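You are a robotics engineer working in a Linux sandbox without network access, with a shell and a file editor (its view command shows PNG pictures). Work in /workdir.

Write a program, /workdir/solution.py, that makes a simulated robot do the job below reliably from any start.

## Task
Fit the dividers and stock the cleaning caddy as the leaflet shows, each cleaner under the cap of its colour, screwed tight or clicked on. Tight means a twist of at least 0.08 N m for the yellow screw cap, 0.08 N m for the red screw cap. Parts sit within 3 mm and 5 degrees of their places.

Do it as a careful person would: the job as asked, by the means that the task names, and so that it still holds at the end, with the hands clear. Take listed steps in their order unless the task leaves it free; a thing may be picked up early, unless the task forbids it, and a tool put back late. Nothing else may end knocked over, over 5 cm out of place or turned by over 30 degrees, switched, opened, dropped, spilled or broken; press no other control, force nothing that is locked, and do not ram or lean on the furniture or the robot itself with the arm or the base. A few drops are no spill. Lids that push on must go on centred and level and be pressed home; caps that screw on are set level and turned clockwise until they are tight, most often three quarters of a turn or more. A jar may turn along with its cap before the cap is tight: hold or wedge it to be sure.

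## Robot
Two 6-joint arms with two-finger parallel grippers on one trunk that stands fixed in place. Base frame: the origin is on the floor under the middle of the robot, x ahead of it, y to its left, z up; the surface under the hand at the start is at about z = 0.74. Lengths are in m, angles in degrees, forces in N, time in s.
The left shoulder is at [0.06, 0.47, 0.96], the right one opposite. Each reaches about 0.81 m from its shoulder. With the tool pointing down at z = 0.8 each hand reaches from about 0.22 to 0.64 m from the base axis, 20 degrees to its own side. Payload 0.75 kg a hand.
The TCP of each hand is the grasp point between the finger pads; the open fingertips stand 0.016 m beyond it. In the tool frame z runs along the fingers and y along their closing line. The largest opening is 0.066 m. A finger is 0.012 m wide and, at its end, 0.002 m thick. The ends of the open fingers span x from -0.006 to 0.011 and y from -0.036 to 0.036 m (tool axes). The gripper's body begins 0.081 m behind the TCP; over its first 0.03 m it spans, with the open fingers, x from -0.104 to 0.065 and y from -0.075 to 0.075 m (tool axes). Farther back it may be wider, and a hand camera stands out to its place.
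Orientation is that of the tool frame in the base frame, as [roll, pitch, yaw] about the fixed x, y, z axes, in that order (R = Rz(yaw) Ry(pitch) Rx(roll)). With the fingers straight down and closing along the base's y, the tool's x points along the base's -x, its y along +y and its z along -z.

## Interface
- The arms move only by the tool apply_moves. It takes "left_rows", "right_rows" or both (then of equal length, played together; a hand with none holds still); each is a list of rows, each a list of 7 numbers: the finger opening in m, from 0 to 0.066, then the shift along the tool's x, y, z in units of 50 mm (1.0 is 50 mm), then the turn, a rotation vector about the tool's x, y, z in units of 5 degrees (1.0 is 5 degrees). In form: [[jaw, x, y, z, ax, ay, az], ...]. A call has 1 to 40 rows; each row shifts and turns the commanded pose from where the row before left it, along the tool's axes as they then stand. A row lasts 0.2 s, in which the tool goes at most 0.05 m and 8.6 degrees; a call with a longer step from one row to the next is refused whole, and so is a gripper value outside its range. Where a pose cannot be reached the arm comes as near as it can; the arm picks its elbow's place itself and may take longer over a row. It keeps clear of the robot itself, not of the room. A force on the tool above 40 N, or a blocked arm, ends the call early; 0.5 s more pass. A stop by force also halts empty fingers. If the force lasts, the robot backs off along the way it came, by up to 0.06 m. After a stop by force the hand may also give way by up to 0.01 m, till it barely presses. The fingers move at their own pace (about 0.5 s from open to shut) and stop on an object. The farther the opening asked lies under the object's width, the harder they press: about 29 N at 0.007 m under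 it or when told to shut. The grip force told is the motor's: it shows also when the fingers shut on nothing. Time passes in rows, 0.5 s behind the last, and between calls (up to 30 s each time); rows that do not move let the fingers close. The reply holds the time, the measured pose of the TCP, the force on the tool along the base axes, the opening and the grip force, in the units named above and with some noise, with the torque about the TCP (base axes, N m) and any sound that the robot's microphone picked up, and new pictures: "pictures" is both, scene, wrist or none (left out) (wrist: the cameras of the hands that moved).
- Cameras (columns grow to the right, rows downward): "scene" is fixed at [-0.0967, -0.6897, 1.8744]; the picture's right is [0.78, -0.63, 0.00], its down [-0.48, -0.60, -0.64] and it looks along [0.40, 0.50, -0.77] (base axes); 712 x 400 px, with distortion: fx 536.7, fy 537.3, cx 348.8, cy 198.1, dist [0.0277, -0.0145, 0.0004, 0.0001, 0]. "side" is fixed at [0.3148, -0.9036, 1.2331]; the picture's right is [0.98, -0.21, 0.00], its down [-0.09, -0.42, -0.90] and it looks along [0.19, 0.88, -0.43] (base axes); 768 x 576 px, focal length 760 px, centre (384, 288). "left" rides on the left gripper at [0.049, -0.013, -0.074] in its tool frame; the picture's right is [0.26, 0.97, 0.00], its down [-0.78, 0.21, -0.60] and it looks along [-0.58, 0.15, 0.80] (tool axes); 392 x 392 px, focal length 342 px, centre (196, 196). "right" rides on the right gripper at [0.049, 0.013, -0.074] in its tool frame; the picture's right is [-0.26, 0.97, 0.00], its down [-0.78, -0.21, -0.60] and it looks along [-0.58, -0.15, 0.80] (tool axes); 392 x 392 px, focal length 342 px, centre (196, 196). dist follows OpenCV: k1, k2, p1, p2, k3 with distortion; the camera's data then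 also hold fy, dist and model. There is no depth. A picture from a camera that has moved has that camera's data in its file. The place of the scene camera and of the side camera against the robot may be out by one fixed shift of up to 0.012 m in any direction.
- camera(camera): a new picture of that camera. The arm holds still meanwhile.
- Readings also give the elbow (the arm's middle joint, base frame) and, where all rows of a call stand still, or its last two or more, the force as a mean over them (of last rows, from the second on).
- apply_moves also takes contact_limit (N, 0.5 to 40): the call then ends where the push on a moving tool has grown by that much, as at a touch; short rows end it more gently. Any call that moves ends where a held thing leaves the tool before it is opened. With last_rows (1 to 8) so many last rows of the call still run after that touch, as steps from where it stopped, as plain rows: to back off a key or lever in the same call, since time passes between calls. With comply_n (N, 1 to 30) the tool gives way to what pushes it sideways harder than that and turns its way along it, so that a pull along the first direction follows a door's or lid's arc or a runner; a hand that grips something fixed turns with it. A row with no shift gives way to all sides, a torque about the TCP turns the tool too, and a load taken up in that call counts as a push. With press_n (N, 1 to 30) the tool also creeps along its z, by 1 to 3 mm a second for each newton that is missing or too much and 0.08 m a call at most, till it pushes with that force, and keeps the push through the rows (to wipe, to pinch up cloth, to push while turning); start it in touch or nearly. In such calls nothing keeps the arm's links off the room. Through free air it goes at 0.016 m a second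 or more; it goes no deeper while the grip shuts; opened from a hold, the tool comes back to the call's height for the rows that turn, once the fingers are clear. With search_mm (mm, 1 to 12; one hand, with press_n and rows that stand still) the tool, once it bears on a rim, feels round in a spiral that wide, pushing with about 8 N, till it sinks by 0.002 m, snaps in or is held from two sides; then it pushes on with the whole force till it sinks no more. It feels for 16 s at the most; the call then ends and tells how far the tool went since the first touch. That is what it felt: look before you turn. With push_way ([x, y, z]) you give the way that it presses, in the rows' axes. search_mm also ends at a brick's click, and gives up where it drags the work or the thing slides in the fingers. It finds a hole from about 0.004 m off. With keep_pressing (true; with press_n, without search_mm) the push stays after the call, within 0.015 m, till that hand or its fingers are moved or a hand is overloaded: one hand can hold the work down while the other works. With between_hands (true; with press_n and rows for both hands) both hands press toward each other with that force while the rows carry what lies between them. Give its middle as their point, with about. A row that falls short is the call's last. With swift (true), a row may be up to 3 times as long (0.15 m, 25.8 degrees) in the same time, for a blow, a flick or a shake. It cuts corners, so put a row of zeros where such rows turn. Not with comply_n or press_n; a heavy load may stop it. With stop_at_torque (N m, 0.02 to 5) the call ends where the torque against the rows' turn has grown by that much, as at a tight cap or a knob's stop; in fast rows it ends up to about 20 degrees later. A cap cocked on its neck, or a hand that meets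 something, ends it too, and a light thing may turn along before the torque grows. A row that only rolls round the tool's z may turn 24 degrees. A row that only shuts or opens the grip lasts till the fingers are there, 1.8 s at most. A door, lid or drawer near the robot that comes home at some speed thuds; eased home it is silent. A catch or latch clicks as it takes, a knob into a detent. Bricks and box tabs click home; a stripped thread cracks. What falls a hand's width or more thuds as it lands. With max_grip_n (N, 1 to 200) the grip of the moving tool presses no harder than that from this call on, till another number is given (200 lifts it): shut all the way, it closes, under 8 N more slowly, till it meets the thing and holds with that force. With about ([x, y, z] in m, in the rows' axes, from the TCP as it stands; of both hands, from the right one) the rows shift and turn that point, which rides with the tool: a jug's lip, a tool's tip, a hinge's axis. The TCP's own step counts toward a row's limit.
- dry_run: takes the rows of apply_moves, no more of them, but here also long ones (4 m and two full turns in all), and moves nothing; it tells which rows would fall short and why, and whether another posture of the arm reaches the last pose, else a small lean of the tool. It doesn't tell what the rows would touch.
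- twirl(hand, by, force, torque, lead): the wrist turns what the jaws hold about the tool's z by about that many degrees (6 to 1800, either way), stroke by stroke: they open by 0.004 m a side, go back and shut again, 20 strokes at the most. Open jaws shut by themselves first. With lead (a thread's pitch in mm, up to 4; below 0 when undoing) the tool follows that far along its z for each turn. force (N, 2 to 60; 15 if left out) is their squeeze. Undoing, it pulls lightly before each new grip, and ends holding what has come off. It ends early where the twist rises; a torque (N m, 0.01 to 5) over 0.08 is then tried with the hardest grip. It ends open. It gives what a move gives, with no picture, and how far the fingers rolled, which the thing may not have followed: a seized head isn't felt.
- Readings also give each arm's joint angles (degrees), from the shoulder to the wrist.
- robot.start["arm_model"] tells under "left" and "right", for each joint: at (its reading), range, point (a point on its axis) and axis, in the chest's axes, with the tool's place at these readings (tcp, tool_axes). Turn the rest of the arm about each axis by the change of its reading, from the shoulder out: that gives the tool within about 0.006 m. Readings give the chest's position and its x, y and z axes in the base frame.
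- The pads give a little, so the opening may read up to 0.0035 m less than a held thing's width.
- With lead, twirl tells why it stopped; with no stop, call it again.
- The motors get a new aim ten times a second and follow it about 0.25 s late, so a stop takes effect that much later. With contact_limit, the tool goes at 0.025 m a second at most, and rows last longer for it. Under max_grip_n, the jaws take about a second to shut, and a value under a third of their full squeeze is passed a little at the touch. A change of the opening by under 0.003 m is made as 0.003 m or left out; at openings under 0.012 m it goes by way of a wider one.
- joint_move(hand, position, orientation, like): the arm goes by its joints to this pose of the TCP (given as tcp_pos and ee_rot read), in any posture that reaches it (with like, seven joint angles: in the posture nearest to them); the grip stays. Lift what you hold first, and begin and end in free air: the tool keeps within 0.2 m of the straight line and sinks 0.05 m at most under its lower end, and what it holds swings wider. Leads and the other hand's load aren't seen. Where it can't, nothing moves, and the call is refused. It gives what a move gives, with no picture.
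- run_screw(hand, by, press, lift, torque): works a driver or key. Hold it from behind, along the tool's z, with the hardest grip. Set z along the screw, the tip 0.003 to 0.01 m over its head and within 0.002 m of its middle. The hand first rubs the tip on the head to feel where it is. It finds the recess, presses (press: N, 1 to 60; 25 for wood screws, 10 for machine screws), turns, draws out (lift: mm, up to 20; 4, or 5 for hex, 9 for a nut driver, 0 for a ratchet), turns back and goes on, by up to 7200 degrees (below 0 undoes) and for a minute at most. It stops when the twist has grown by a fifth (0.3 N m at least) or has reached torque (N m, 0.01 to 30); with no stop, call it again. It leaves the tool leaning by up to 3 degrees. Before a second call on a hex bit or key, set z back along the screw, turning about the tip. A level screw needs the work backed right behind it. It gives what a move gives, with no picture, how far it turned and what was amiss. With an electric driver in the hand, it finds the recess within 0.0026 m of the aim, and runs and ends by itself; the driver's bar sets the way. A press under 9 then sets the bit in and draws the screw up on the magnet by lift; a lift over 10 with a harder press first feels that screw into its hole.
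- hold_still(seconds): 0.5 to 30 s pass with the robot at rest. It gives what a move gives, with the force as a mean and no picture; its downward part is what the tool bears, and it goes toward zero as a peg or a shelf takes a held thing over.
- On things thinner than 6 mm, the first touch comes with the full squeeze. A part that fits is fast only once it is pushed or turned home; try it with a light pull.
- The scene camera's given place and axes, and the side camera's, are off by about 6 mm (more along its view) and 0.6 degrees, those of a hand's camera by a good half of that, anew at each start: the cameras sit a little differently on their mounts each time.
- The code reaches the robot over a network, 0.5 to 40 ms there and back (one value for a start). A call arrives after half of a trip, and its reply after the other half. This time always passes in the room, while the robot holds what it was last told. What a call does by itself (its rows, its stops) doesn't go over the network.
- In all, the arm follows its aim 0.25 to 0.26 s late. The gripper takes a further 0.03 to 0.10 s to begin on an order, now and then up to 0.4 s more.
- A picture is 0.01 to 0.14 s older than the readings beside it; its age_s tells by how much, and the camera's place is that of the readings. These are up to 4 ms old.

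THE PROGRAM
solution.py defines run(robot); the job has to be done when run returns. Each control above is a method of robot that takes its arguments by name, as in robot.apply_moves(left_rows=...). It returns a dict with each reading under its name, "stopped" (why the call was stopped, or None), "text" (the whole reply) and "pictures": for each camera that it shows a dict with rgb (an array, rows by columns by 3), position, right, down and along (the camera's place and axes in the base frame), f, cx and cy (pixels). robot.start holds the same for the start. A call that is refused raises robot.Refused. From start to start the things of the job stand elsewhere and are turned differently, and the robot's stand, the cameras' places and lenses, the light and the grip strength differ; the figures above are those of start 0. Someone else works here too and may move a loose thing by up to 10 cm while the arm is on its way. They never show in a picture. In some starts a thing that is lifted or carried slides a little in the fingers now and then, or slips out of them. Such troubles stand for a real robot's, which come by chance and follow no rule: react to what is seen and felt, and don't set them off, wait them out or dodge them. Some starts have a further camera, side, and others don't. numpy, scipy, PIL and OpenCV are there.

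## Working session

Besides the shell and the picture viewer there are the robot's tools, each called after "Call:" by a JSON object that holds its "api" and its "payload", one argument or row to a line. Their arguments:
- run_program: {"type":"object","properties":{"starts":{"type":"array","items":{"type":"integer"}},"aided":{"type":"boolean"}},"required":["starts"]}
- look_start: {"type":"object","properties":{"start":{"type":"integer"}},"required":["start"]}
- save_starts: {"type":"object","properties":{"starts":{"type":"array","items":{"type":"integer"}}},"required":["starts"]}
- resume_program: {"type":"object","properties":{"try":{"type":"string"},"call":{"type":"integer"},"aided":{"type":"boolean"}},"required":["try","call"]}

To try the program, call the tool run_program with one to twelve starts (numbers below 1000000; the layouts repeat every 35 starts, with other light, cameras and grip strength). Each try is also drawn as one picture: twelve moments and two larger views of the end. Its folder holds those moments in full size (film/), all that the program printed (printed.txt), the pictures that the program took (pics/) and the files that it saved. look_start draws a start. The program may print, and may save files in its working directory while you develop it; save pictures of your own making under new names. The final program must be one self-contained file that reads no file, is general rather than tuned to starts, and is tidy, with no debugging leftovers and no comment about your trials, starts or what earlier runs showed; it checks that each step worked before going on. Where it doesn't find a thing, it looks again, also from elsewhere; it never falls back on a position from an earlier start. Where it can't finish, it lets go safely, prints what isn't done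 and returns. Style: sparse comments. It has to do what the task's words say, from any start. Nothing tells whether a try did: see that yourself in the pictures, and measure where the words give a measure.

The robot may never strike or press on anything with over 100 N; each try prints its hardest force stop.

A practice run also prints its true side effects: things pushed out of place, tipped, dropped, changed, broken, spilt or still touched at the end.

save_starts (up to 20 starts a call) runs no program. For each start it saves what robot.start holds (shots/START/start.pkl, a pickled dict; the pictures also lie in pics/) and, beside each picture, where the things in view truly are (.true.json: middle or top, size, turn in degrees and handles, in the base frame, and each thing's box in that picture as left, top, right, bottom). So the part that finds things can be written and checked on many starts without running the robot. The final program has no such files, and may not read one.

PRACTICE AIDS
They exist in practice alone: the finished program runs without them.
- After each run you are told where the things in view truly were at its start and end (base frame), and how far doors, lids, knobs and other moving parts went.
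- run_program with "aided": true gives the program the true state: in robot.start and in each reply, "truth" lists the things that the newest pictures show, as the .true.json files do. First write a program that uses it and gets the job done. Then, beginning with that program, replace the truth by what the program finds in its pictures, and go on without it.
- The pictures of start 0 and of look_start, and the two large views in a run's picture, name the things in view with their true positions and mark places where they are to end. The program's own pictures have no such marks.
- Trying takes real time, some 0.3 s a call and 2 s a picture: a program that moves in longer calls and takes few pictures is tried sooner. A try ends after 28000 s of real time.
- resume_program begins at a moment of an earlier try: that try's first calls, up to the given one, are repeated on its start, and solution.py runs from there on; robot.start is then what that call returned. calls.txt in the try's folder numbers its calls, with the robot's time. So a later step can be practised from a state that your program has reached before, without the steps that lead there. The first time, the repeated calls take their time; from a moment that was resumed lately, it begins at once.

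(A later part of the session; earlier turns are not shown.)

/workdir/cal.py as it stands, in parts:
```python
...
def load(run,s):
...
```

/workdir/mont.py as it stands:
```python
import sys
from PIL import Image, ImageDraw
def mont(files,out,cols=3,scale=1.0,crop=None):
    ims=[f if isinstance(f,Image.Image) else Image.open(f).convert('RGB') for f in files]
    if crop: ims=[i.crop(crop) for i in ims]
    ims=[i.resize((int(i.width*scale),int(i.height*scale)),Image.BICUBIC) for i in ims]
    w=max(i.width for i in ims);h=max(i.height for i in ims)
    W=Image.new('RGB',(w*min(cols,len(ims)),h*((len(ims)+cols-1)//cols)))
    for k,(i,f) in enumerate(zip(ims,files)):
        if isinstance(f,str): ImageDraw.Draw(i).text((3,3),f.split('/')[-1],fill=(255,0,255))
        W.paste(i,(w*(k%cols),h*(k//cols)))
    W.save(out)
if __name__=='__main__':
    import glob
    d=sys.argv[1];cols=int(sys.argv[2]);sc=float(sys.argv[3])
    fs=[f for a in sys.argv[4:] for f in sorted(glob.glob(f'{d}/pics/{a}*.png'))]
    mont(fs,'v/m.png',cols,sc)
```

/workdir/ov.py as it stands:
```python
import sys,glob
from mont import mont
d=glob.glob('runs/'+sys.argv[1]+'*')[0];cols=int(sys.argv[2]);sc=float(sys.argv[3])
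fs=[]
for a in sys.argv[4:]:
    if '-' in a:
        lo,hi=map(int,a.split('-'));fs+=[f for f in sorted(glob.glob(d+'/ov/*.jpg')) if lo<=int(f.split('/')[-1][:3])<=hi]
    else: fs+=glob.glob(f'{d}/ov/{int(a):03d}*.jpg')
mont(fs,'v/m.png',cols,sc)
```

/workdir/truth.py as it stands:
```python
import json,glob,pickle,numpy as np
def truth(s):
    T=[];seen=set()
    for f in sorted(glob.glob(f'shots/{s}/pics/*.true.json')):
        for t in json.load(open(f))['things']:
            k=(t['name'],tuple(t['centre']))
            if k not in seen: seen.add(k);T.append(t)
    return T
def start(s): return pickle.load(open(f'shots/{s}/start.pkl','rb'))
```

Call:
{"api": "run_program", "payload": {
  "starts": [6],
  "aided": true
}}

```text
start 6: the program ran to its end; ended at 913 s after 668 calls; force stops 0; side effects: none; picture: runs/020_start6/film.png
truly, at the start (base frame, m): cleaning caddy middle [0.505, -0.151, 0.771], turned -94.0 degrees; long divider middle [0.668, 0.12, 0.772], turned -90.0 degrees; short divider middle [0.628, 0.12, 0.772], turned -90.0 degrees; short divider middle [0.588, 0.12, 0.772], turned -90.0 degrees; yellow bottle middle [0.48, -0.504, 0.8], turned -89.0 degrees; blue can middle [0.477, -0.344, 0.807], turned -89.0 degrees; orange can middle [0.574, -0.422, 0.807], turned -89.0 degrees; green shaker middle [0.576, -0.502, 0.792], turned -89.0 degrees; purple shaker middle [0.573, -0.342, 0.792], turned -89.0 degrees; red bottle middle [0.478, -0.424, 0.8], turned -89.0 degrees; yellow screw cap middle [0.448, 0.12, 0.753], turned -90.0 degrees; blue spray cap middle [0.526, 0.042, 0.76], turned -90.0 degrees; orange spray cap middle [0.448, 0.198, 0.76], turned -90.0 degrees; green shaker lid middle [0.526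, 0.12, 0.751], turned -90.0 degrees; purple shaker lid middle [0.448, 0.042, 0.751], turned -90.0 degrees; red screw cap middle [0.526, 0.198, 0.753], turned -90.0 degrees
truly, at the end (base frame, m): cleaning caddy middle [0.298, 0.026, 0.771], turned -90.0 degrees; long divider middle [0.299, 0.026, 0.772], turned -90.0 degrees; short divider middle [0.298, 0.06, 0.772], turned -180.0 degrees; short divider middle [0.299, -0.009, 0.772], turned -180.0 degrees; yellow bottle middle [0.334, 0.099, 0.8], turned -88.0 degrees; blue can middle [0.333, 0.027, 0.807], turned -89.0 degrees; orange can middle [0.333, -0.044, 0.807], turned -88.0 degrees; green shaker middle [0.263, 0.094, 0.792], turned -89.0 degrees; purple shaker middle [0.265, 0.028, 0.792], turned -86.0 degrees; red bottle middle [0.265, -0.043, 0.8], turned -91.0 degrees; yellow screw cap middle [0.334, 0.099, 0.852], turned -38.0 degrees; blue spray cap middle [0.333, 0.027, 0.861], turned -93.0 degrees; orange spray cap middle [0.333, -0.044, 0.86], turned -13.0 degrees; green shaker lid middle [0.263, 0.094, 0.839], turned -83.0 degrees; purple shaker lid middle [0.265, 0.028, 0.838], turned -76.0 degrees; red screw cap middle [0.265, -0.043, 0.852], turned -12.0 degrees
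0.8, -0.2, 2.4]  
        miss [ -1.00   0.10   1.70  -0.07   0.06  -0.01]
[658] 906s 4  l [0.2612, -0.0459, 0.8684] w0.0342 g32.6 F[0.9, -0.9, 6.7]  
        miss [  0.12   0.37   1.38  -0.00  -0.35  -0.13]
   off [  0.83   0.36   0.39  -0.00  -0.35  -0.13]
[659] 907s 1  l [0.261, -0.0444, 0.8648] w0.0452 g0.1 F[-2.3, 4.6, 0.6]  
[660] 909s 5  l [0.262, -0.0435, 0.9275] w0.0452 g0.1 F[1.3, -0.9, -2.7]  
        miss [  0.87  -0.19   2.68  -0.16  -0.23   0.30]
[661] 910s 1  l [0.2625, -0.0434, 0.9289] w0.066 g0.0 F[1.2, -2.5, -1.8]  
   [662] left sees caddy:0.94 red_bottle:0.78 long_divid:0.43 short_divi:0.88 blue_can:0.62 orange_can:0.58 purple_sha:0.30 orange_cap:0.79 purple_cap:1.00 red_cap:0.75
   [663] right sees caddy:0.82 red_bottle:0.56 purple_sha:1.00 yellow_cap:1.00 blue_cap:0.97 orange_cap:0.93 green_cap:0.94 purple_cap:0.94 red_cap:1.00
   END off red bottle [  0.20   0.75   0.39  -0.04  -0.11  -1.72]
      TRUE cleaning caddy [0.298, 0.026, 0.771] yaw=-90.0 tilt=0 foot_top_z=[0.74, 0.802]
      TRUE red bottle [0.265, -0.043, 0.8] yaw=-91.0 tilt=0 foot_top_z=[0.744, 0.856]
      TRUE red screw cap [0.265, -0.043, 0.852] yaw=-12.0 tilt=0 foot_top_z=[0.842, 0.861]
=== checkpoint redcap call 664
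[665] 913s 11  l [0.297, 0.3217, 1.0041] w0.066 g0.1 F[3.0, -2.4, 0.5] r [0.3016, -0.336, 0.9977] w0.0656 g0.1 F[-2.9, -0.6, -2.0]  
JUDGE caddy [0.298, 0.026, 0.771] -90.0 est [  0.30   0.03   0.77] -89.42125091405616
JUDGE  long divider       [  0.00   1.00  32.00] yaw 0 tilt 0 foot 4
JUDGE  short divider      [-34.00   0.00  32.00] yaw -90 tilt 0 foot 4
JUDGE  short divider      [ 35.00   1.00  32.00] yaw -90 tilt 0 foot 4
JUDGE  yellow bottle      [-73.00  36.00  60.00] yaw 2 tilt 0 foot 4
JUDGE  blue can           [ -1.00  35.00  67.00] yaw 1 tilt 0 foot 4
JUDGE  orange can         [ 70.00  35.00  67.00] yaw 2 tilt 0 foot 4
JUDGE  green shaker       [-68.00 -35.00  52.00] yaw 1 tilt 0 foot 4
JUDGE  purple shaker      [ -2.00 -33.00  52.00] yaw 4 tilt 0 foot 4
JUDGE  red bottle         [ 69.00 -33.00  60.00] yaw -1 tilt 0 foot 4
JUDGE  yellow screw cap   [-73.00  36.00 112.00] yaw 52 tilt 0 foot 102
JUDGE  blue spray cap     [ -1.00  35.00 121.00] yaw -3 tilt 0 foot 105
JUDGE  orange spray cap   [ 70.00  35.00 120.00] yaw 77 tilt 0 foot 104
JUDGE  green shaker lid   [-68.00 -35.00  99.00] yaw 7 tilt 0 foot 91
JUDGE  purple shaker lid  [ -2.00 -33.00  98.00] yaw 14 tilt 0 foot 90
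JUDGE  red screw cap      [ 69.00 -33.00 112.00] yaw 78 tilt 0 foot 102
```

```bash
cd /workdir; awk '/checkpoint redbottle/{f=1} f{print}' runs/020_start6/printed.txt | grep -E "^grip|END|check|trying|TRUE|twirl|press|drift|off|stroke|sound|click|sights" | grep -v "caddy \[" | cut -c1-260 | head -130
```

```text
=== checkpoint redbottle call 277
grip yellow cap [  0.00   0.00  13.30] cost 1 [179.92   0.06 135.00]
   stroke room 0.011864599611222758
   sights 0.45 best 0.64 25
   off [  0.52   1.63   7.26   0.33   0.36  -0.07]
   off [  0.30   0.94  -0.91  -0.08  -0.64   0.16]
   off [  0.63   0.45   4.57   0.08   0.34  -0.29]
      TRUE yellow bottle [0.337, 0.093, 0.8] yaw=-94.0 tilt=1 foot_top_z=[0.744, 0.857]
      TRUE yellow screw cap [0.337, 0.093, 0.858] yaw=-44.0 tilt=1 foot_top_z=[0.848, 0.868]
[299] 342s twirl {'hand': 'left', 'by': 100.0, 'force': 15, 'torque': 0.15, 'lead': 3} l [0.3332, 0.0905, 0.8675] w0.052 g0.1 F[0.3, 0.0, 1.2]  ['fingers rolled: 100.0', 'strokes: 2']
     drift [ -0.44  -0.19  -2.89   1.02  -0.85 -99.52]
      TRUE yellow bottle [0.337, 0.092, 0.8] yaw=-94.0 tilt=0 foot_top_z=[0.744, 0.856]
      TRUE yellow screw cap [0.337, 0.092, 0.857] yaw=-143.0 tilt=0 foot_top_z=[0.848, 0.867]
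[303] 354s twirl {'hand': 'left', 'by': 100.0, 'force': 15, 'torque': 0.15, 'lead': 3} l [0.3311, 0.0937, 0.8622] w0.0536 g0.1 F[2.7, -2.6, -1.7]  ['fingers rolled: 100.0', 'strokes: 2']
     drift [ -2.53   2.95  -7.88   1.80  -0.46 -99.90]
      TRUE yellow bottle [0.335, 0.094, 0.8] yaw=-103.0 tilt=0 foot_top_z=[0.744, 0.856]
      TRUE yellow screw cap [0.335, 0.094, 0.856] yaw=118.0 tilt=0 foot_top_z=[0.847, 0.866]
[307] 367s twirl {'hand': 'left', 'by': 100.0, 'force': 15, 'torque': 0.15, 'lead': 3} l [0.3313, 0.0884, 0.8669] w0.0542 g0.1 F[3.3, -4.7, -1.6]  ['fingers rolled: 100.0', 'strokes: 2']
     drift [ -2.34  -2.47  -3.31   1.74  -1.68 -100.26]
      TRUE yellow bottle [0.336, 0.094, 0.8] yaw=-103.0 tilt=0 foot_top_z=[0.744, 0.856]
      TRUE yellow screw cap [0.336, 0.094, 0.856] yaw=19.0 tilt=0 foot_top_z=[0.846, 0.865]
[311] 381s twirl {'hand': 'left', 'by': 100.0, 'force': 15, 'torque': 0.15, 'lead': 3} l [0.3324, 0.0949, 0.862] w0.0522 g0.0 F[0.9, -0.3, -1.7]  ['fingers rolled: 100.0', 'strokes: 2']
     drift [ -1.30   4.19  -8.08   1.50  -0.27 -99.41]
      TRUE yellow bottle [0.335, 0.092, 0.8] yaw=-104.0 tilt=0 foot_top_z=[0.744, 0.856]
      TRUE yellow screw cap [0.335, 0.092, 0.855] yaw=-85.0 tilt=0 foot_top_z=[0.845, 0.864]
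[315] 394s twirl {'hand': 'left', 'by': 100.0, 'force': 15, 'torque': 0.15, 'lead': 3} l [0.3317, 0.089, 0.8664] w0.054 g0.1 F[2.5, -3.8, -1.2]  ['fingers rolled: 100.0', 'strokes: 2']
     drift [ -1.89  -1.82  -3.76   1.84  -1.05 -99.96]
      TRUE yellow bottle [0.335, 0.094, 0.8] yaw=-104.0 tilt=0 foot_top_z=[0.744, 0.856]
      TRUE yellow screw cap [0.335, 0.094, 0.854] yaw=176.0 tilt=0 foot_top_z=[0.844, 0.863]
[319] 406s twirl {'hand': 'left', 'by': 100.0, 'force': 15, 'torque': 0.15, 'lead': 3} l [0.3317, 0.0947, 0.8621] w0.0536 g0.0 F[0.3, -0.9, -1.2]  ['fingers rolled: 100.0', 'strokes: 2']
     drift [ -1.99   3.99  -7.99   1.50  -0.26 -99.61]
      TRUE yellow bottle [0.335, 0.094, 0.8] yaw=-103.0 tilt=0 foot_top_z=[0.744, 0.856]
      TRUE yellow screw cap [0.335, 0.094, 0.853] yaw=72.0 tilt=0 foot_top_z=[0.844, 0.863]
[323] 420s twirl {'hand': 'left', 'by': 100.0, 'force': 15, 'torque': 0.15, 'lead': 3} l [0.3316, 0.0893, 0.8661] w0.0522 g0.2 F[2.4, -3.5, -1.0]  ['fingers rolled: 100.0', 'strokes: 2']
     drift [ -2.01  -1.52  -4.07   1.74  -1.10 -100.16]
      TRUE yellow bottle [0.335, 0.094, 0.8] yaw=-104.0 tilt=0 foot_top_z=[0.744, 0.856]
      TRUE yellow screw cap [0.335, 0.094, 0.852] yaw=-27.0 tilt=0 foot_top_z=[0.843, 0.862]
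[327] 444s twirl {'hand': 'left', 'by': 100.0, 'force': 15, 'torque': 0.15, 'lead': 3} l [0.3309, 0.0926, 0.8619] w0.066 g0.1 F[0.0, 1.0, -0.2] the twist at the wrist rose to the torque asked for ['fingers rolled: 30.0', 'strokes: 2']
     drift [ -2.78   1.89  -8.26   0.59   0.35  -9.57]
      TRUE yellow bottle [0.335, 0.095, 0.8] yaw=-102.0 tilt=0 foot_top_z=[0.744, 0.856]
      TRUE yellow screw cap [0.335, 0.095, 0.852] yaw=-52.0 tilt=0 foot_top_z=[0.842, 0.861]
[331] 460s twirl {'hand': 'left', 'by': 100.0, 'force': 15, 'torque': 0.15, 'lead': 3} l [0.3308, 0.0921, 0.862] w0.0536 g0.1 F[-0.8, 1.4, 0.4] the twist at the wrist rose to the torque asked for ['fingers rolled: 13.0', 'strokes: 2']
     drift [ -2.93   1.32  -8.19   0.18  -0.29 -15.03]
      TRUE yellow bottle [0.335, 0.094, 0.8] yaw=-104.0 tilt=0 foot_top_z=[0.744, 0.856]
      TRUE yellow screw cap [0.335, 0.094, 0.852] yaw=-55.0 tilt=0 foot_top_z=[0.842, 0.861]
[335] 475s twirl {'hand': 'left', 'by': 100.0, 'force': 15, 'torque': 0.15, 'lead': 3} l [0.3324, 0.0915, 0.8671] w0.054 g0.0 F[-2.3, 2.1, -0.3] the twist at the wrist rose to the torque asked for ['fingers rolled: 13.0', 'strokes: 2']
     drift [ -1.24   0.71  -3.04   0.62  -0.20 -14.66]
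      TRUE yellow bottle [0.336, 0.094, 0.8] yaw=-102.0 tilt=0 foot_top_z=[0.744, 0.856]
      TRUE yellow screw cap [0.336, 0.094, 0.852] yaw=-52.0 tilt=0 foot_top_z=[0.842, 0.861]
   END off [  0.34   0.08  -1.23   1.63  -0.30   0.00]
      TRUE yellow bottle [0.336, 0.094, 0.8] yaw=-102.0 tilt=0 foot_top_z=[0.744, 0.856]
      TRUE yellow screw cap [0.336, 0.094, 0.852] yaw=-52.0 tilt=0 foot_top_z=[0.842, 0.861]
   END off yellow bottle [  0.34  -0.25   0.30  -0.04  -0.04 -11.15]
grip yellow bottle [  0.00   0.00 110.57] cost 1 [179.96   0.12 120.00]
   sights 0.65 best 0.74 13
   off [ -0.93  -1.80   0.70  -0.65   0.18  -0.03]
   off [  0.07   0.70  -0.10  -0.12  -0.15   0.03]
   END off yellow bottle [  0.07   1.62   0.30   0.30  -0.06   0.24]
      TRUE yellow bottle [0.336, 0.095, 0.8] yaw=-91.0 tilt=0 foot_top_z=[0.744, 0.856]
      TRUE yellow screw cap [0.336, 0.095, 0.852] yaw=-41.0 tilt=0 foot_top_z=[0.842, 0.861]
=== checkpoint yellowcap call 358
grip blue cap [  0.00   0.00  22.26] cost 10 [179.68   9.78 134.94]
   sights 0.46 best 0.51 16
   off [ -2.43  -0.26   8.37  -0.71  -0.40   0.40]
   off [ -0.22  -0.22  -0.25   0.11  -0.04   0.39]
   off [ -0.12  -0.84   0.77   0.29   0.32   0.16]
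      TRUE blue can [0.333, 0.025, 0.807] yaw=-88.0 tilt=0 foot_top_z=[0.744, 0.87]
      TRUE blue spray cap [0.332, 0.025, 0.863] yaw=-90.0 tilt=0 foot_top_z=[0.847, 0.88]
[377] 516s 25 {'press_n': 25, 'push_way': [0.1590562572449623, -0.0017622609499814562, 0.9872679481617787]} l [0.3344, 0.016, 0.8106] w0.0492 g11.6 F[-1.9, 4.4, 19.3]  
     pressed [  3.89  -5.97 -64.82  -1.48  -0.56  -0.53] [0.37, -0.17, 0.08]
      TRUE blue can [0.332, 0.022, 0.807] yaw=-91.0 tilt=0 foot_top_z=[0.744, 0.87]
      TRUE blue spray cap [0.332, 0.022, 0.861] yaw=-91.0 tilt=2 foot_top_z=[0.844, 0.878]
trying again: the blue cap is not seen where it should be
      TRUE blue can [0.336, 0.018, 0.807] yaw=-90.0 tilt=0 foot_top_z=[0.744, 0.87]
      TRUE blue spray cap [0.336, 0.018, 0.861] yaw=-92.0 tilt=0 foot_top_z=[0.845, 0.877]
grip blue cap [  0.00   0.00  22.26] cost 0 [-179.71   0.28 120.00]
   sights 0.61 best 0.66 32
   off [  1.96  -1.13  12.74   0.66  -0.27  -0.27]
   off [ -0.19   0.72  -2.87   0.26   0.05  -0.11]
   off [ -0.08   1.47  -0.61  -0.29   0.74  -0.25]
      TRUE blue can [0.336, 0.018, 0.807] yaw=-90.0 tilt=0 foot_top_z=[0.744, 0.87]
      TRUE blue spray cap [0.336, 0.018, 0.861] yaw=-91.0 tilt=0 foot_top_z=[0.845, 0.878]
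[414] 550s 25 {'press_n': 25, 'push_way': [-0.0009477916254794343, 0.005140213429031058, 0.9999863398551697]} l [0.3422, 0.0066, 0.8654] w0.0488 g13.2 F[0.8, 2.4, 24.8]  
     pressed [  8.02  -6.96 -10.42  -2.95  -1.69   0.55] [0.46, -0.14, 0.02]
      TRUE blue can [0.341, 0.014, 0.808] yaw=-90.0 tilt=5 foot_top_z=[0.743, 0.874]
      TRUE blue spray cap [0.344, 0.011, 0.863] yaw=-93.0 tilt=4 foot_top_z=[0.844, 0.881]
   END off [  0.01   0.02  -0.98   0.30   0.19   0.00]
      TRUE blue can [0.337, 0.016, 0.807] yaw=-90.0 tilt=0 foot_top_z=[0.744, 0.87]
      TRUE blue spray cap [0.337, 0.016, 0.861] yaw=-93.0 tilt=0 foot_top_z=[0.845, 0.877]
   END off blue can [  1.19  -7.07  -0.03   0.00   0.01   0.00]
grip blue can [  0.00   0.00 123.28] cost 0 [179.74  -0.10 120.00]
   sights 0.82 best 0.88 10
   off [  1.63  -6.98   2.37  -1.74  -0.74   1.23]
   off [  5.60 -16.48   3.67  -8.97  -3.12  -0.54]
   off [ -0.25  -2.34   2.47  -0.35  -0.19   0.30]
   off [ -0.86   0.24  -0.51   0.02   0.34   0.13]
   END off blue can [  0.26  -0.47  -0.07  -0.08  -0.11  -0.00]
      TRUE blue can [0.336, 0.023, 0.807] yaw=-91.0 tilt=0 foot_top_z=[0.744, 0.87]
      TRUE blue spray cap [0.336, 0.024, 0.861] yaw=-94.0 tilt=0 foot_top_z=[0.845, 0.877]
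=== checkpoint bluecap call 447
grip orange cap [  0.00   0.00  22.26] cost 1 [179.70  -0.13 150.00]
   sights 0.62 best 0.77 11
   off [ -3.00   0.62   8.30   0.47  -0.21   0.18]
   off [ -0.35   0.39   0.01  -0.33  -0.04   0.22]
   off [ -1.90  -0.27  -1.76  -0.13  -0.13   0.31]
      TRUE orange can [0.334, -0.046, 0.807] yaw=-89.0 tilt=0 foot_top_z=[0.744, 0.87]
      TRUE orange spray cap [0.334, -0.045, 0.862] yaw=-14.0 tilt=0 foot_top_z=[0.846, 0.878]
      TRUE orange can [0.334, -0.046, 0.807] yaw=-89.0 tilt=0 foot_top_z=[0.744, 0.87]
      TRUE orange spray cap [0.334, -0.045, 0.861] yaw=-14.0 tilt=0 foot_top_z=[0.845, 0.877]
[472] 608s 25 {'press_n': 25, 'push_way': [-0.0005762220316408834, 0.0007257356809870369, 0.9999995706378536]} l [0.3397, -0.0571, 0.8999] w0.011 g1.0 F[1.1, -1.8, 28.6]  ['heard: snap']
     pressed [  5.44 -12.20  -1.54  -4.79  -2.63  -0.07] [0.32, 0.07, -0.01]
      TRUE orange can [0.338, -0.053, 0.809] yaw=-89.0 tilt=6 foot_top_z=[0.743, 0.875]
      TRUE orange spray cap [0.341, -0.057, 0.862] yaw=-14.0 tilt=6 foot_top_z=[0.842, 0.881]
   END off [ -0.44   0.03  -2.40   0.15   0.40  -0.00]
      TRUE orange can [0.335, -0.047, 0.807] yaw=-89.0 tilt=0 foot_top_z=[0.744, 0.87]
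      TRUE orange spray cap [0.335, -0.047, 0.86] yaw=-14.0 tilt=0 foot_top_z=[0.844, 0.876]
   END off orange can [  0.72  -0.55  -0.02   0.01  -0.02  -0.00]
      TRUE orange can [0.335, -0.047, 0.807] yaw=-89.0 tilt=0 foot_top_z=[0.744, 0.87]
      TRUE orange spray cap [0.335, -0.047, 0.86] yaw=-14.0 tilt=0 foot_top_z=[0.844, 0.876]
=== checkpoint orangecap call 480
grip green cap [  0.00   0.00  12.00] cost 1 [179.51   0.21 150.00]
   sights 0.43 best 0.49 17
   off [ -3.87   1.18   9.46   0.22  -0.45   0.98]
   off [  2.26  -1.39  -2.36   0.28   0.07   0.27]
   off [ -6.89   5.36   1.08  -0.10   0.38  -1.46]
trying again: the green shaker is not seen where it should be
      TRUE green shaker [0.269, 0.094, 0.792] yaw=-90.0 tilt=0 foot_top_z=[0.744, 0.84]
      TRUE green shaker lid [0.276, 0.09, 0.853] yaw=-89.0 tilt=1 foot_top_z=[0.844, 0.861]
   sights 0.43 best 0.50 14
   off [  6.50  -5.76   7.17   1.10   0.47  -0.79]
```

View /workdir/runs/020_start6/film.png

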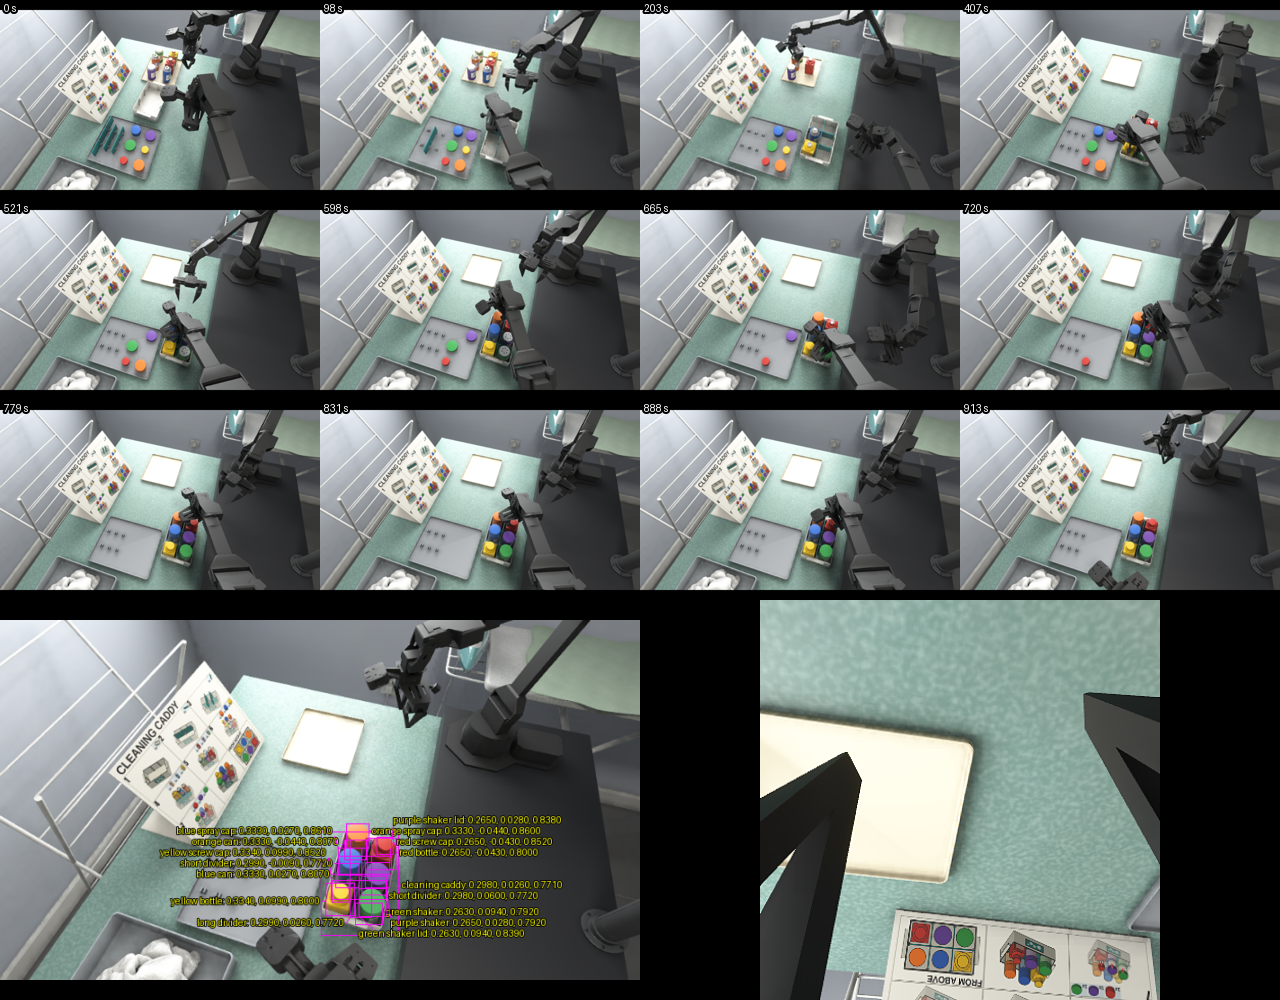

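```bash
cd /workdir && awk '/checkpoint orangecap/{f=1} f{print}' runs/020_start6/printed.txt | grep -E "^grip|END|check|trying|TRUE|twirl|press|off|stroke|heard|sights" | grep -v "caddy \[" | cut -c1-215 | sed 's/{.hand.: .left., .by.: 100.0, .force.: 15, .torque.: 0.15, .lead.: 3}//' | awk '/grip red cap/{r=1} !(r&&/TRUE/){print}' | head -75; grep -c trying runs/020_start6/printed.txt;  grep -B14 "JUDGE caddy" runs/020_start6/printed.txt | head -0; awk '/JUDGE/{n++; if(n<=10)print}' runs/020_start6/printed.txt
```

```text
=== checkpoint orangecap call 480
grip green cap [  0.00   0.00  12.00] cost 1 [179.51   0.21 150.00]
   sights 0.43 best 0.49 17
   off [ -3.87   1.18   9.46   0.22  -0.45   0.98]
   off [  2.26  -1.39  -2.36   0.28   0.07   0.27]
   off [ -6.89   5.36   1.08  -0.10   0.38  -1.46]
trying again: the green shaker is not seen where it should be
      TRUE green shaker [0.269, 0.094, 0.792] yaw=-90.0 tilt=0 foot_top_z=[0.744, 0.84]
      TRUE green shaker lid [0.276, 0.09, 0.853] yaw=-89.0 tilt=1 foot_top_z=[0.844, 0.861]
   sights 0.43 best 0.50 14
   off [  6.50  -5.76   7.17   1.10   0.47  -0.79]
   off [  0.29   0.35  -1.16   0.23   0.30  -1.40]
   off [  1.46  -0.35   3.27  -0.59  -1.26  -0.09]
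      TRUE green shaker [0.269, 0.095, 0.792] yaw=-90.0 tilt=0 foot_top_z=[0.744, 0.84]
      TRUE green shaker lid [0.269, 0.095, 0.839] yaw=-84.0 tilt=2 foot_top_z=[0.83, 0.848]
[519] 656s 25 {'press_n': 25, 'push_way': [0.015433418884345329, 0.021460970959998528, 0.9996505570983264]} l [0.2713, 0.0854, 0.8103] w0.0532 g11.9 F[-3.0, 8.7, 26.6]  
     pressed [  1.30  -4.93 -42.10  -1.18  -0.44  -0.27] [0.12, 0.15, -0.18]
      TRUE green shaker [0.268, 0.091, 0.792] yaw=-91.0 tilt=0 foot_top_z=[0.744, 0.84]
      TRUE green shaker lid [0.268, 0.092, 0.839] yaw=-84.0 tilt=0 foot_top_z=[0.831, 0.846]
   END off [ -0.06  -0.03   5.20  -0.03   1.10  -0.00]
      TRUE green shaker [0.263, 0.095, 0.792] yaw=-89.0 tilt=0 foot_top_z=[0.744, 0.84]
      TRUE green shaker lid [0.263, 0.095, 0.839] yaw=-83.0 tilt=0 foot_top_z=[0.831, 0.846]
   END off green shaker [  0.04  -1.17   0.06   0.00   0.01  -0.00]
      TRUE green shaker [0.263, 0.095, 0.792] yaw=-89.0 tilt=0 foot_top_z=[0.744, 0.84]
      TRUE green shaker lid [0.263, 0.095, 0.839] yaw=-83.0 tilt=0 foot_top_z=[0.831, 0.846]
=== checkpoint greencap call 528
grip purple cap [  0.00   0.00  12.00] cost 1 [179.73   0.13 135.00]
   sights 0.39 best 0.50 14
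   off [ -0.80   0.14   9.12  -0.45  -0.21   0.26]
   off [ -0.11  -0.87  -0.52  -0.21  -0.37   0.59]
   off [ -0.10  -0.13   2.50   0.41   0.49  -0.07]
      TRUE purple shaker [0.264, 0.021, 0.792] yaw=-86.0 tilt=0 foot_top_z=[0.744, 0.84]
      TRUE purple shaker lid [0.264, 0.021, 0.839] yaw=-75.0 tilt=0 foot_top_z=[0.831, 0.846]
      TRUE purple shaker [0.264, 0.021, 0.792] yaw=-86.0 tilt=0 foot_top_z=[0.744, 0.84]
      TRUE purple shaker lid [0.264, 0.021, 0.839] yaw=-75.0 tilt=0 foot_top_z=[0.831, 0.846]
[554] 696s 25 {'press_n': 25, 'push_way': [-0.0012631565744125328, -0.00486728800909035, 0.9999873568915284]} l [0.2657, 0.0133, 0.8655] w0.0116 g2.7 F[-2.5, 7.5, 26.4]  ['heard: snap']
     pressed [  2.05  -3.27  -3.30  -1.37  -0.74  -0.02] [0.53, 0.19, -0.04]
      TRUE purple shaker [0.266, 0.018, 0.792] yaw=-86.0 tilt=0 foot_top_z=[0.744, 0.84]
      TRUE purple shaker lid [0.266, 0.018, 0.838] yaw=-75.0 tilt=0 foot_top_z=[0.83, 0.845]
   END off [  0.30  -0.52   3.37   0.16  -0.78   0.00]
      TRUE purple shaker [0.266, 0.019, 0.792] yaw=-86.0 tilt=0 foot_top_z=[0.744, 0.84]
      TRUE purple shaker lid [0.266, 0.019, 0.838] yaw=-75.0 tilt=0 foot_top_z=[0.83, 0.845]
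   END off purple shaker [  1.60  -6.38   0.05   0.07  -0.00   0.00]
grip purple shaker [  0.00   0.00  98.37] cost 14 [179.84  -0.07  45.00]
   sights 0.99 best 0.99 0
   off [ -2.09   0.53   1.75   0.21   2.13  -0.66]
   off [ -0.59   1.09  -0.36   0.19   0.33  -0.42]
   off [ -0.25   1.03   0.89  -0.04   0.03   0.03]
   END off purple shaker [  0.14   1.69   0.44   0.03   0.04   0.00]
      TRUE purple shaker [0.265, 0.027, 0.792] yaw=-86.0 tilt=0 foot_top_z=[0.744, 0.84]
      TRUE purple shaker lid [0.265, 0.027, 0.838] yaw=-76.0 tilt=0 foot_top_z=[0.83, 0.845]
=== checkpoint purplecap call 583
grip red cap [  0.00   0.00  13.30] cost 0 [-179.98  -0.26 150.00]
   stroke room 0.009057441268644703
   sights 0.67 best 0.81 8
   off [ -5.82  -0.50  10.54   1.00  -0.40   0.53]
   off [  0.03  -0.19   0.77  -0.01  -0.45  -0.19]
   off [  0.38   0.36   3.89   0.41  -0.70  -1.02]
[603] 753s twirl  l [0.2609, -0.0472, 0.8699] w0.0544 g0.0 F[0.1, -1.8, 1.7]  ['fingers rolled: 100.0', 'strokes: 2']
[607] 766s twirl  l [0.2591, -0.045, 0.8713] w0.054 g0.0 F[2.8, -6.7, -0.4]  ['fingers rolled: 100.0', 'strokes: 2']
[611] 779s twirl  l [0.2595, -0.0445, 0.8727] w0.0532 g0.1 F[2.3, -6.8, -0.9]  ['fingers rolled: 100.0', 'strokes: 2']
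[615] 792s twirl  l [0.2593, -0.044, 0.871] w0.054 g0.0 F[3.1, -7.8, -0.2]  ['fingers rolled: 100.0', 'strokes: 2']
[619] 805s twirl  l [0.2604, -0.0449, 0.8718] w0.054 g0.1 F[2.8, -4.1, -0.8]  ['fingers rolled: 100.0', 'strokes: 2']
[623] 818s twirl  l [0.2588, -0.044, 0.8707] w0.0522 g0.0 F[2.9, -6.9, -1.3]  ['fingers rolled: 100.0', 'strokes: 2']
[627] 831s twirl  l [0.2592, -0.044, 0.8712] w0.0542 g0.0 F[0.6, -2.3, -1.6]  ['fingers rolled: 100.0', 'strokes: 2']
[631] 857s twirl  l [0.2619, -0.0488, 0.8763] w0.066 g0.0 F[1.5, -4.2, 1.2] the twist at the wrist rose to the torque asked for ['fingers rolled: 
[635] 873s twirl  l [0.2635, -0.0429, 0.8714] w0.0534 g0.1 F[0.4, -0.4, 0.3] the twist at the wrist rose to the torque asked for ['fingers rolled:
[639] 888s twirl  l [0.2588, -0.0467, 0.8712] w0.0534 g0.0 F[0.6, 0.3, -0.3] the twist at the wrist rose to the torque asked for ['fingers rolled:
   END off [  0.02  -0.21  -0.08   1.35  -1.00   0.01]
   END off red bottle [  0.40   2.05   0.29  -0.02  -0.06 -10.76]
grip red bottle [  0.00   0.00 111.72] cost 5 [179.95   0.18 135.00]
   sights 0.65 best 0.81 30
   off [ -0.05   0.40   1.64  -0.13  -0.24  -0.13]
   off [  0.83   0.36   0.39  -0.00  -0.35  -0.13]
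   END off red bottle [  0.20   0.75   0.39  -0.04  -0.11  -1.72]
2
JUDGE caddy [0.301, 0.024, 0.771] -91.0 est [  0.30   0.03   0.77] -90.48876086110886
JUDGE  long divider       [  0.02  -1.00  32.00] yaw 0 tilt 0 foot 4
JUDGE  short divider      [-34.98  -1.61  32.00] yaw -90 tilt 0 foot 4
JUDGE  short divider      [ 33.99   0.59  32.00] yaw -90 tilt 0 foot 4
JUDGE  yellow bottle      [-69.62  34.79  60.00] yaw -3 tilt 0 foot 4
JUDGE  blue can           [ -0.54  31.00  67.00] yaw 3 tilt 0 foot 4
JUDGE  orange can         [ 68.41  34.20  67.00] yaw 2 tilt 0 foot 4
JUDGE  green shaker       [-70.41 -34.23  52.00] yaw 1 tilt 0 foot 4
JUDGE  purple shaker      [ -1.42 -33.03  52.00] yaw 2 tilt 0 foot 4
JUDGE  red bottle         [ 71.60 -33.76  60.00] yaw 0 tilt 0 foot 4
```

```bash
cd /workdir && python3 - <<'E'
from lib import *
L=pickle.load(open('runs/020_start6/log.pkl','rb'))
for n,(name,kw,r) in enumerate(L):
    if 'press_n' in kw:
        p=[x for x in L[:n] if x[0]!='camera'][-1][2]
        print(n,[k for k in r if not k.startswith(('left_','right_','chest'))],r['t']-p['t'])
        print('  ',p['left_joint angles'],'->',r['left_joint angles'],r['left_contact_force'],r['left_wrist_torque'],p['left_contact_force'],p['left_wrist_torque'])
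        if 'heard' in r['text']: print(r['text'][-200:], r.get('heard'))
E
```

```text
377 ['stopped', 'text', 't', "left joints allow a turn about the tool's z of", 'truth', 'pictures'] 6.000000000000057
   [58.5, 31.8, 0.0, 80.1, 1.2, 57.9, 12.2] -> [58.4, 38.0, 0.0, 82.8, 1.6, 47.4, 11.7] [-1.9, 4.4, 19.3] [0.37, -0.17, 0.08] [-0.1, -0.6, 2.1] [0.11, 0.0, 0.0]
414 ['stopped', 'text', 't', "left joints allow a turn about the tool's z of", 'truth', 'pictures'] 6.100000000000023
   [57.5, 39.4, 0.0, 66.0, 4.2, 73.0, -4.1] -> [57.2, 39.8, 0.0, 67.3, 4.4, 67.8, -3.9] [0.8, 2.4, 24.8] [0.46, -0.14, 0.02] [-0.5, 1.0, 2.4] [0.1, 0.02, -0.01]
472 ['stopped', 'text', 't', "left joints allow a turn about the tool's z of", 'heard', 'truth', 'pictures'] 5.5
   [60.7, 54.2, 0.0, 33.3, 3.8, 90.9, 103.6] -> [60.8, 51.5, 0.0, 39.0, 3.8, 82.4, 103.6] [1.1, -1.8, 28.6] [0.32, 0.07, -0.01] [5.4, -9.6, 0.9] [0.1, 0.02, 0.03]
2659]
left joints allow a turn about the tool's z of: [270.0, -70.0]
chest position: [-0.0004, 0.0002, 0.9599]
chest axes: [[1.0, 0.0, 0.0003], [0.0, 1.0, -0.0001], [-0.0003, 0.0001, 1.0]]
heard: snap snap
519 ['stopped', 'text', 't', "left joints allow a turn about the tool's z of", 'truth', 'pictures'] 6.100000000000023
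   [59.4, 22.6, 0.0, 100.2, 4.6, 54.2, 29.1] -> [59.5, 27.5, 0.0, 101.7, 5.2, 46.6, 28.5] [-3.0, 8.7, 26.6] [0.12, 0.15, -0.18] [-0.4, -0.2, 7.4] [0.21, 0.1, 0.01]
554 ['stopped', 'text', 't', "left joints allow a turn about the tool's z of", 'heard', 'truth', 'pictures'] 5.600000000000023
   [64.4, 33.1, 0.0, 78.6, 3.8, 67.1, 30.6] -> [64.4, 33.1, 0.0, 79.3, 3.7, 64.9, 30.5] [-2.5, 7.5, 26.4] [0.53, 0.19, -0.04] [0.1, 0.3, 1.4] [0.08, 0.03, -0.01]
152]
left joints allow a turn about the tool's z of: [200.0, -140.0]
chest position: [-0.0004, 0.0003, 0.9599]
chest axes: [[1.0, 0.0, 0.0003], [0.0, 1.0, -0.0002], [-0.0003, 0.0002, 1.0]]
heard: snap snap
```

```bash
cd /workdir && awk '/checkpoint orangecap/{f=1} f{print} /checkpoint greencap/{exit}' runs/020_start6/printed.txt | cut -c1-190 | sed -n 12,48p; python3 ov.py 020 4 0.75 488-502
```

```text
   sights 0.43 best 0.49 17
[487] 622s 8  r [0.3527, -0.0679, 0.9793] w0.0656 g0.0 F[-4.2, -3.8, -2.2]  
[488] 626s 18  l [0.2664, 0.0911, 0.8739] w0.0536 g13.1 F[0.2, 0.4, 0.6]  
   [489] left sees caddy:0.60 green_shak:0.27 green_cap:0.96 short_divi:0.75 yellow_bot:0.71 blue_can:0.56 purple_sha:0.41 yellow_cap:0.85 blue_cap:1.00 purple_cap:1.00
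   [490] right sees caddy:0.96 green_shak:0.88 yellow_bot:0.60 blue_can:0.75 purple_sha:0.95 red_bottle:0.93 yellow_cap:1.00 blue_cap:1.00 orange_cap:0.98 purple_cap:0.93
   off [ -3.87   1.18   9.46   0.22  -0.45   0.98]
[491] 628s 2  l [0.2708, 0.0886, 0.8641] w0.0536 g13.1 F[-2.2, 3.2, 0.1]  
        miss [  0.16  -1.02  -0.43   0.03  -0.11   0.08]
   [492] left sees caddy:0.75 green_shak:0.78 green_cap:0.96 short_divi:0.78 blue_can:0.56 purple_sha:0.00 yellow_cap:0.97 blue_cap:1.00 purple_cap:1.00
   [493] right sees caddy:0.94 green_shak:0.83 long_divid:0.41 yellow_bot:0.73 blue_can:0.77 purple_sha:0.92 red_bottle:0.93 yellow_cap:1.00 blue_cap:0.98 orange_cap:1.00 purple_cap:0.93
   off [  2.26  -1.39  -2.36   0.28   0.07   0.27]
[494] 630s 1  l [0.2682, 0.0904, 0.8679] w0.0536 g12.9 F[2.5, -3.8, -1.1]  
        miss [ -0.27   0.59   1.46  -0.08   0.24  -0.19]
   [495] left sees caddy:0.67 green_shak:0.59 green_cap:0.93 short_divi:0.75 yellow_bot:1.00 blue_can:0.59 purple_sha:0.52 yellow_cap:1.00 blue_cap:1.00 purple_cap:1.00
   [496] right sees caddy:0.96 green_shak:0.36 yellow_bot:0.73 blue_can:0.75 purple_sha:0.97 red_bottle:0.93 yellow_cap:1.00 blue_cap:0.98 orange_cap:1.00 purple_cap:0.93
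   off [ -6.89   5.36   1.08  -0.10   0.38  -1.46]
[497] 631s 2  l [0.2755, 0.0855, 0.8662] w0.0536 g12.9 F[-1.9, 4.5, 0.2]  
        miss [  0.43   0.34  -0.69   0.39   0.06  -0.24]
   [498] left sees caddy:0.85 green_shak:0.23 green_cap:0.95 short_divi:0.70 blue_can:0.55 purple_sha:0.51 yellow_cap:0.94 blue_cap:0.88 purple_cap:1.00
   [499] right sees caddy:0.96 green_shak:0.14 green_cap:0.53 yellow_bot:0.65 blue_can:0.73 purple_sha:0.97 red_bottle:0.93 yellow_cap:1.00 blue_cap:1.00 orange_cap:1.00 purple_cap:0.93
trying again: the green shaker is not seen where it should be
      TRUE green shaker [0.269, 0.094, 0.792] yaw=-90.0 tilt=0 foot_top_z=[0.744, 0.84]
      TRUE green shaker lid [0.276, 0.09, 0.853] yaw=-89.0 tilt=1 foot_top_z=[0.844, 0.861]
[501] 633s 4  l [0.2787, 0.0845, 0.9353] w0.0536 g13.2 F[0.5, -0.5, -1.7]  
        miss [  3.29  -1.65   8.78  -0.83  -0.95   0.51]
[502] 634s joint_move  l [0.2789, 0.0842, 0.9356] w0.0536 g12.5 F[2.1, -2.2, 0.3]  
[503] 634s 1  r [0.3529, -0.0672, 0.9804] w0.0656 g0.1 F[-4.3, -4.5, -2.3]  
[504] 636s 3  r [0.3536, -0.0662, 1.0143] w0.0656 g0.2 F[0.1, -0.6, -1.7]  
        miss [  0.63   0.70   3.93   0.47  -0.36   0.64]
[505] 636s joint_move  r [0.3535, -0.0659, 1.0153] w0.0656 g0.1 F[0.6, 1.2, 0.8]  
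[506] 637s 1  r [0.3535, -0.0659, 1.0154] w0.0656 g0.0 F[0.4, 0.9, 1.3]  
   sights 0.43 best 0.50 14
[507] 640s 10  l [0.2955, 0.3234, 1.0057] w0.0536 g13.1 F[2.6, -2.5, 0.9]  
[508] 643s 14  r [0.104, 0.063, 0.9275] w0.0656 g0.1 F[0.3, -6.3, -1.2]  
[509] 646s 12  l [0.2755, 0.0847, 0.8739] w0.0536 g12.8 F[-2.5, 3.3, -0.5]  
   [510] left sees caddy:0.78 green_shak:0.23 green_cap:0.95 short_divi:0.97 purple_sha:0.64 yellow_cap:0.97 blue_cap:0.86 purple_cap:1.00
   [511] right sees caddy:0.65 green_shak:0.96 green_cap:0.94 blue_can:0.40 purple_sha:0.88 blue_cap:1.00
```

View /workdir/v/m.png

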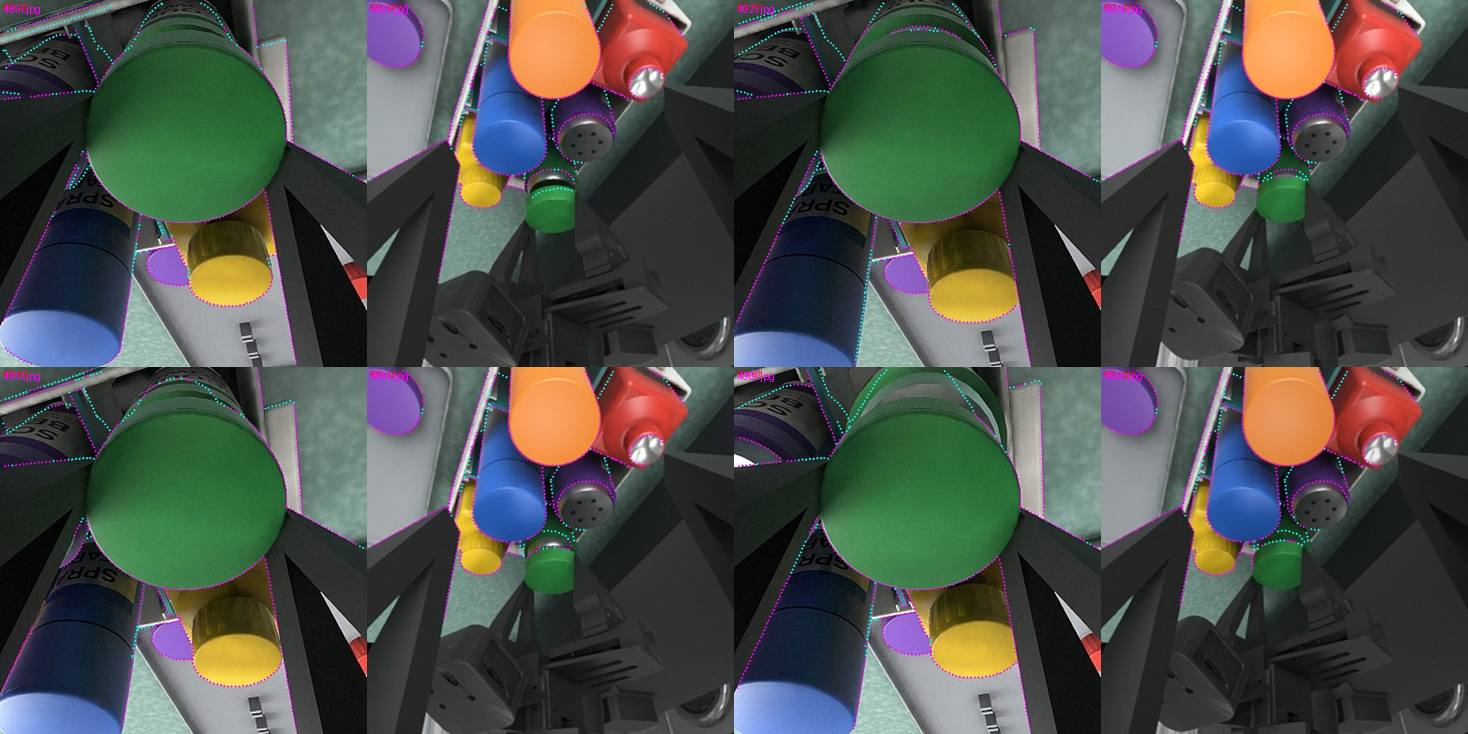

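```bash
cd /workdir && awk '{print} /checkpoint redbottle/{exit}' runs/020_start6/printed.txt | grep -E "^grip|END|trying|sights|caddy room|heard" | cut -c1-150; grep -E "right sees|left sees" runs/020_start6/printed.txt | wc -l; grep -E "^\[" runs/020_start6/printed.txt | grep -oE "heard[^']*" | sort | uniq -c
```

```text
   caddy room 0.01
   sights 0.97 best 0.97 1
grip long divider [ 70.00   0.00  45.00] cost 47 [163.08  28.60  81.98]
   sights 0.86 best 0.88 2
   END off [  0.85  -0.79  -0.07  -0.71  -0.35  -0.45]
grip short divider 1 [ 32.00   0.00  45.00] cost 7 [-179.98  10.14  90.47]
   sights 0.60 best 0.84 8
   END off [  3.06  -0.31   0.95  -0.83  -0.20  -0.35]
grip short divider 2 [ 32.00   0.00  45.00] cost 25 [173.58  29.91  87.82]
   sights 0.71 best 0.84 13
   END off [ -3.41  -2.04   1.35  -0.94   0.08   0.07]
grip yellow bottle [  0.00   0.00  75.00] cost 39 [179.98  20.00 -88.34]
   sights 0.84 best 0.91 10
   END off yellow bottle [  1.21   1.99   0.19  -0.19  -0.32  -2.48]
grip blue can [  0.00   0.00  88.00] cost 0 [-179.77  -0.00 -165.00]
   sights 0.38 best 0.86 17
   END off blue can [ -2.85   0.32   0.80   0.00   0.13   0.00]
grip orange can [  0.00   0.00  88.00] cost 8 [179.92  -0.00 -135.00]
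   sights 0.33 best 0.78 36
   END off orange can [  0.12   0.37   0.28  -0.03  -0.08  -0.00]
grip green shaker [  0.00   0.00  76.00] cost 17 [179.93   9.87 -150.01]
   sights 0.45 best 0.78 25
   END off green shaker [  0.07   1.12   0.43   0.16  -0.13  -0.00]
grip purple shaker [  0.00   0.00  76.00] cost 11 [-179.95   4.83 -135.00]
   sights 0.38 best 0.79 37
   END off purple shaker [  0.52   0.45   0.37  -0.02  -0.10   0.00]
grip red bottle [  0.00   0.00  80.00] cost 6 [-179.89   0.08 -178.66]
   sights 0.49 best 0.86 15
   END off red bottle [  0.59  -1.99   0.36   0.25   0.04   0.28]
199
      2 heard: snap
```

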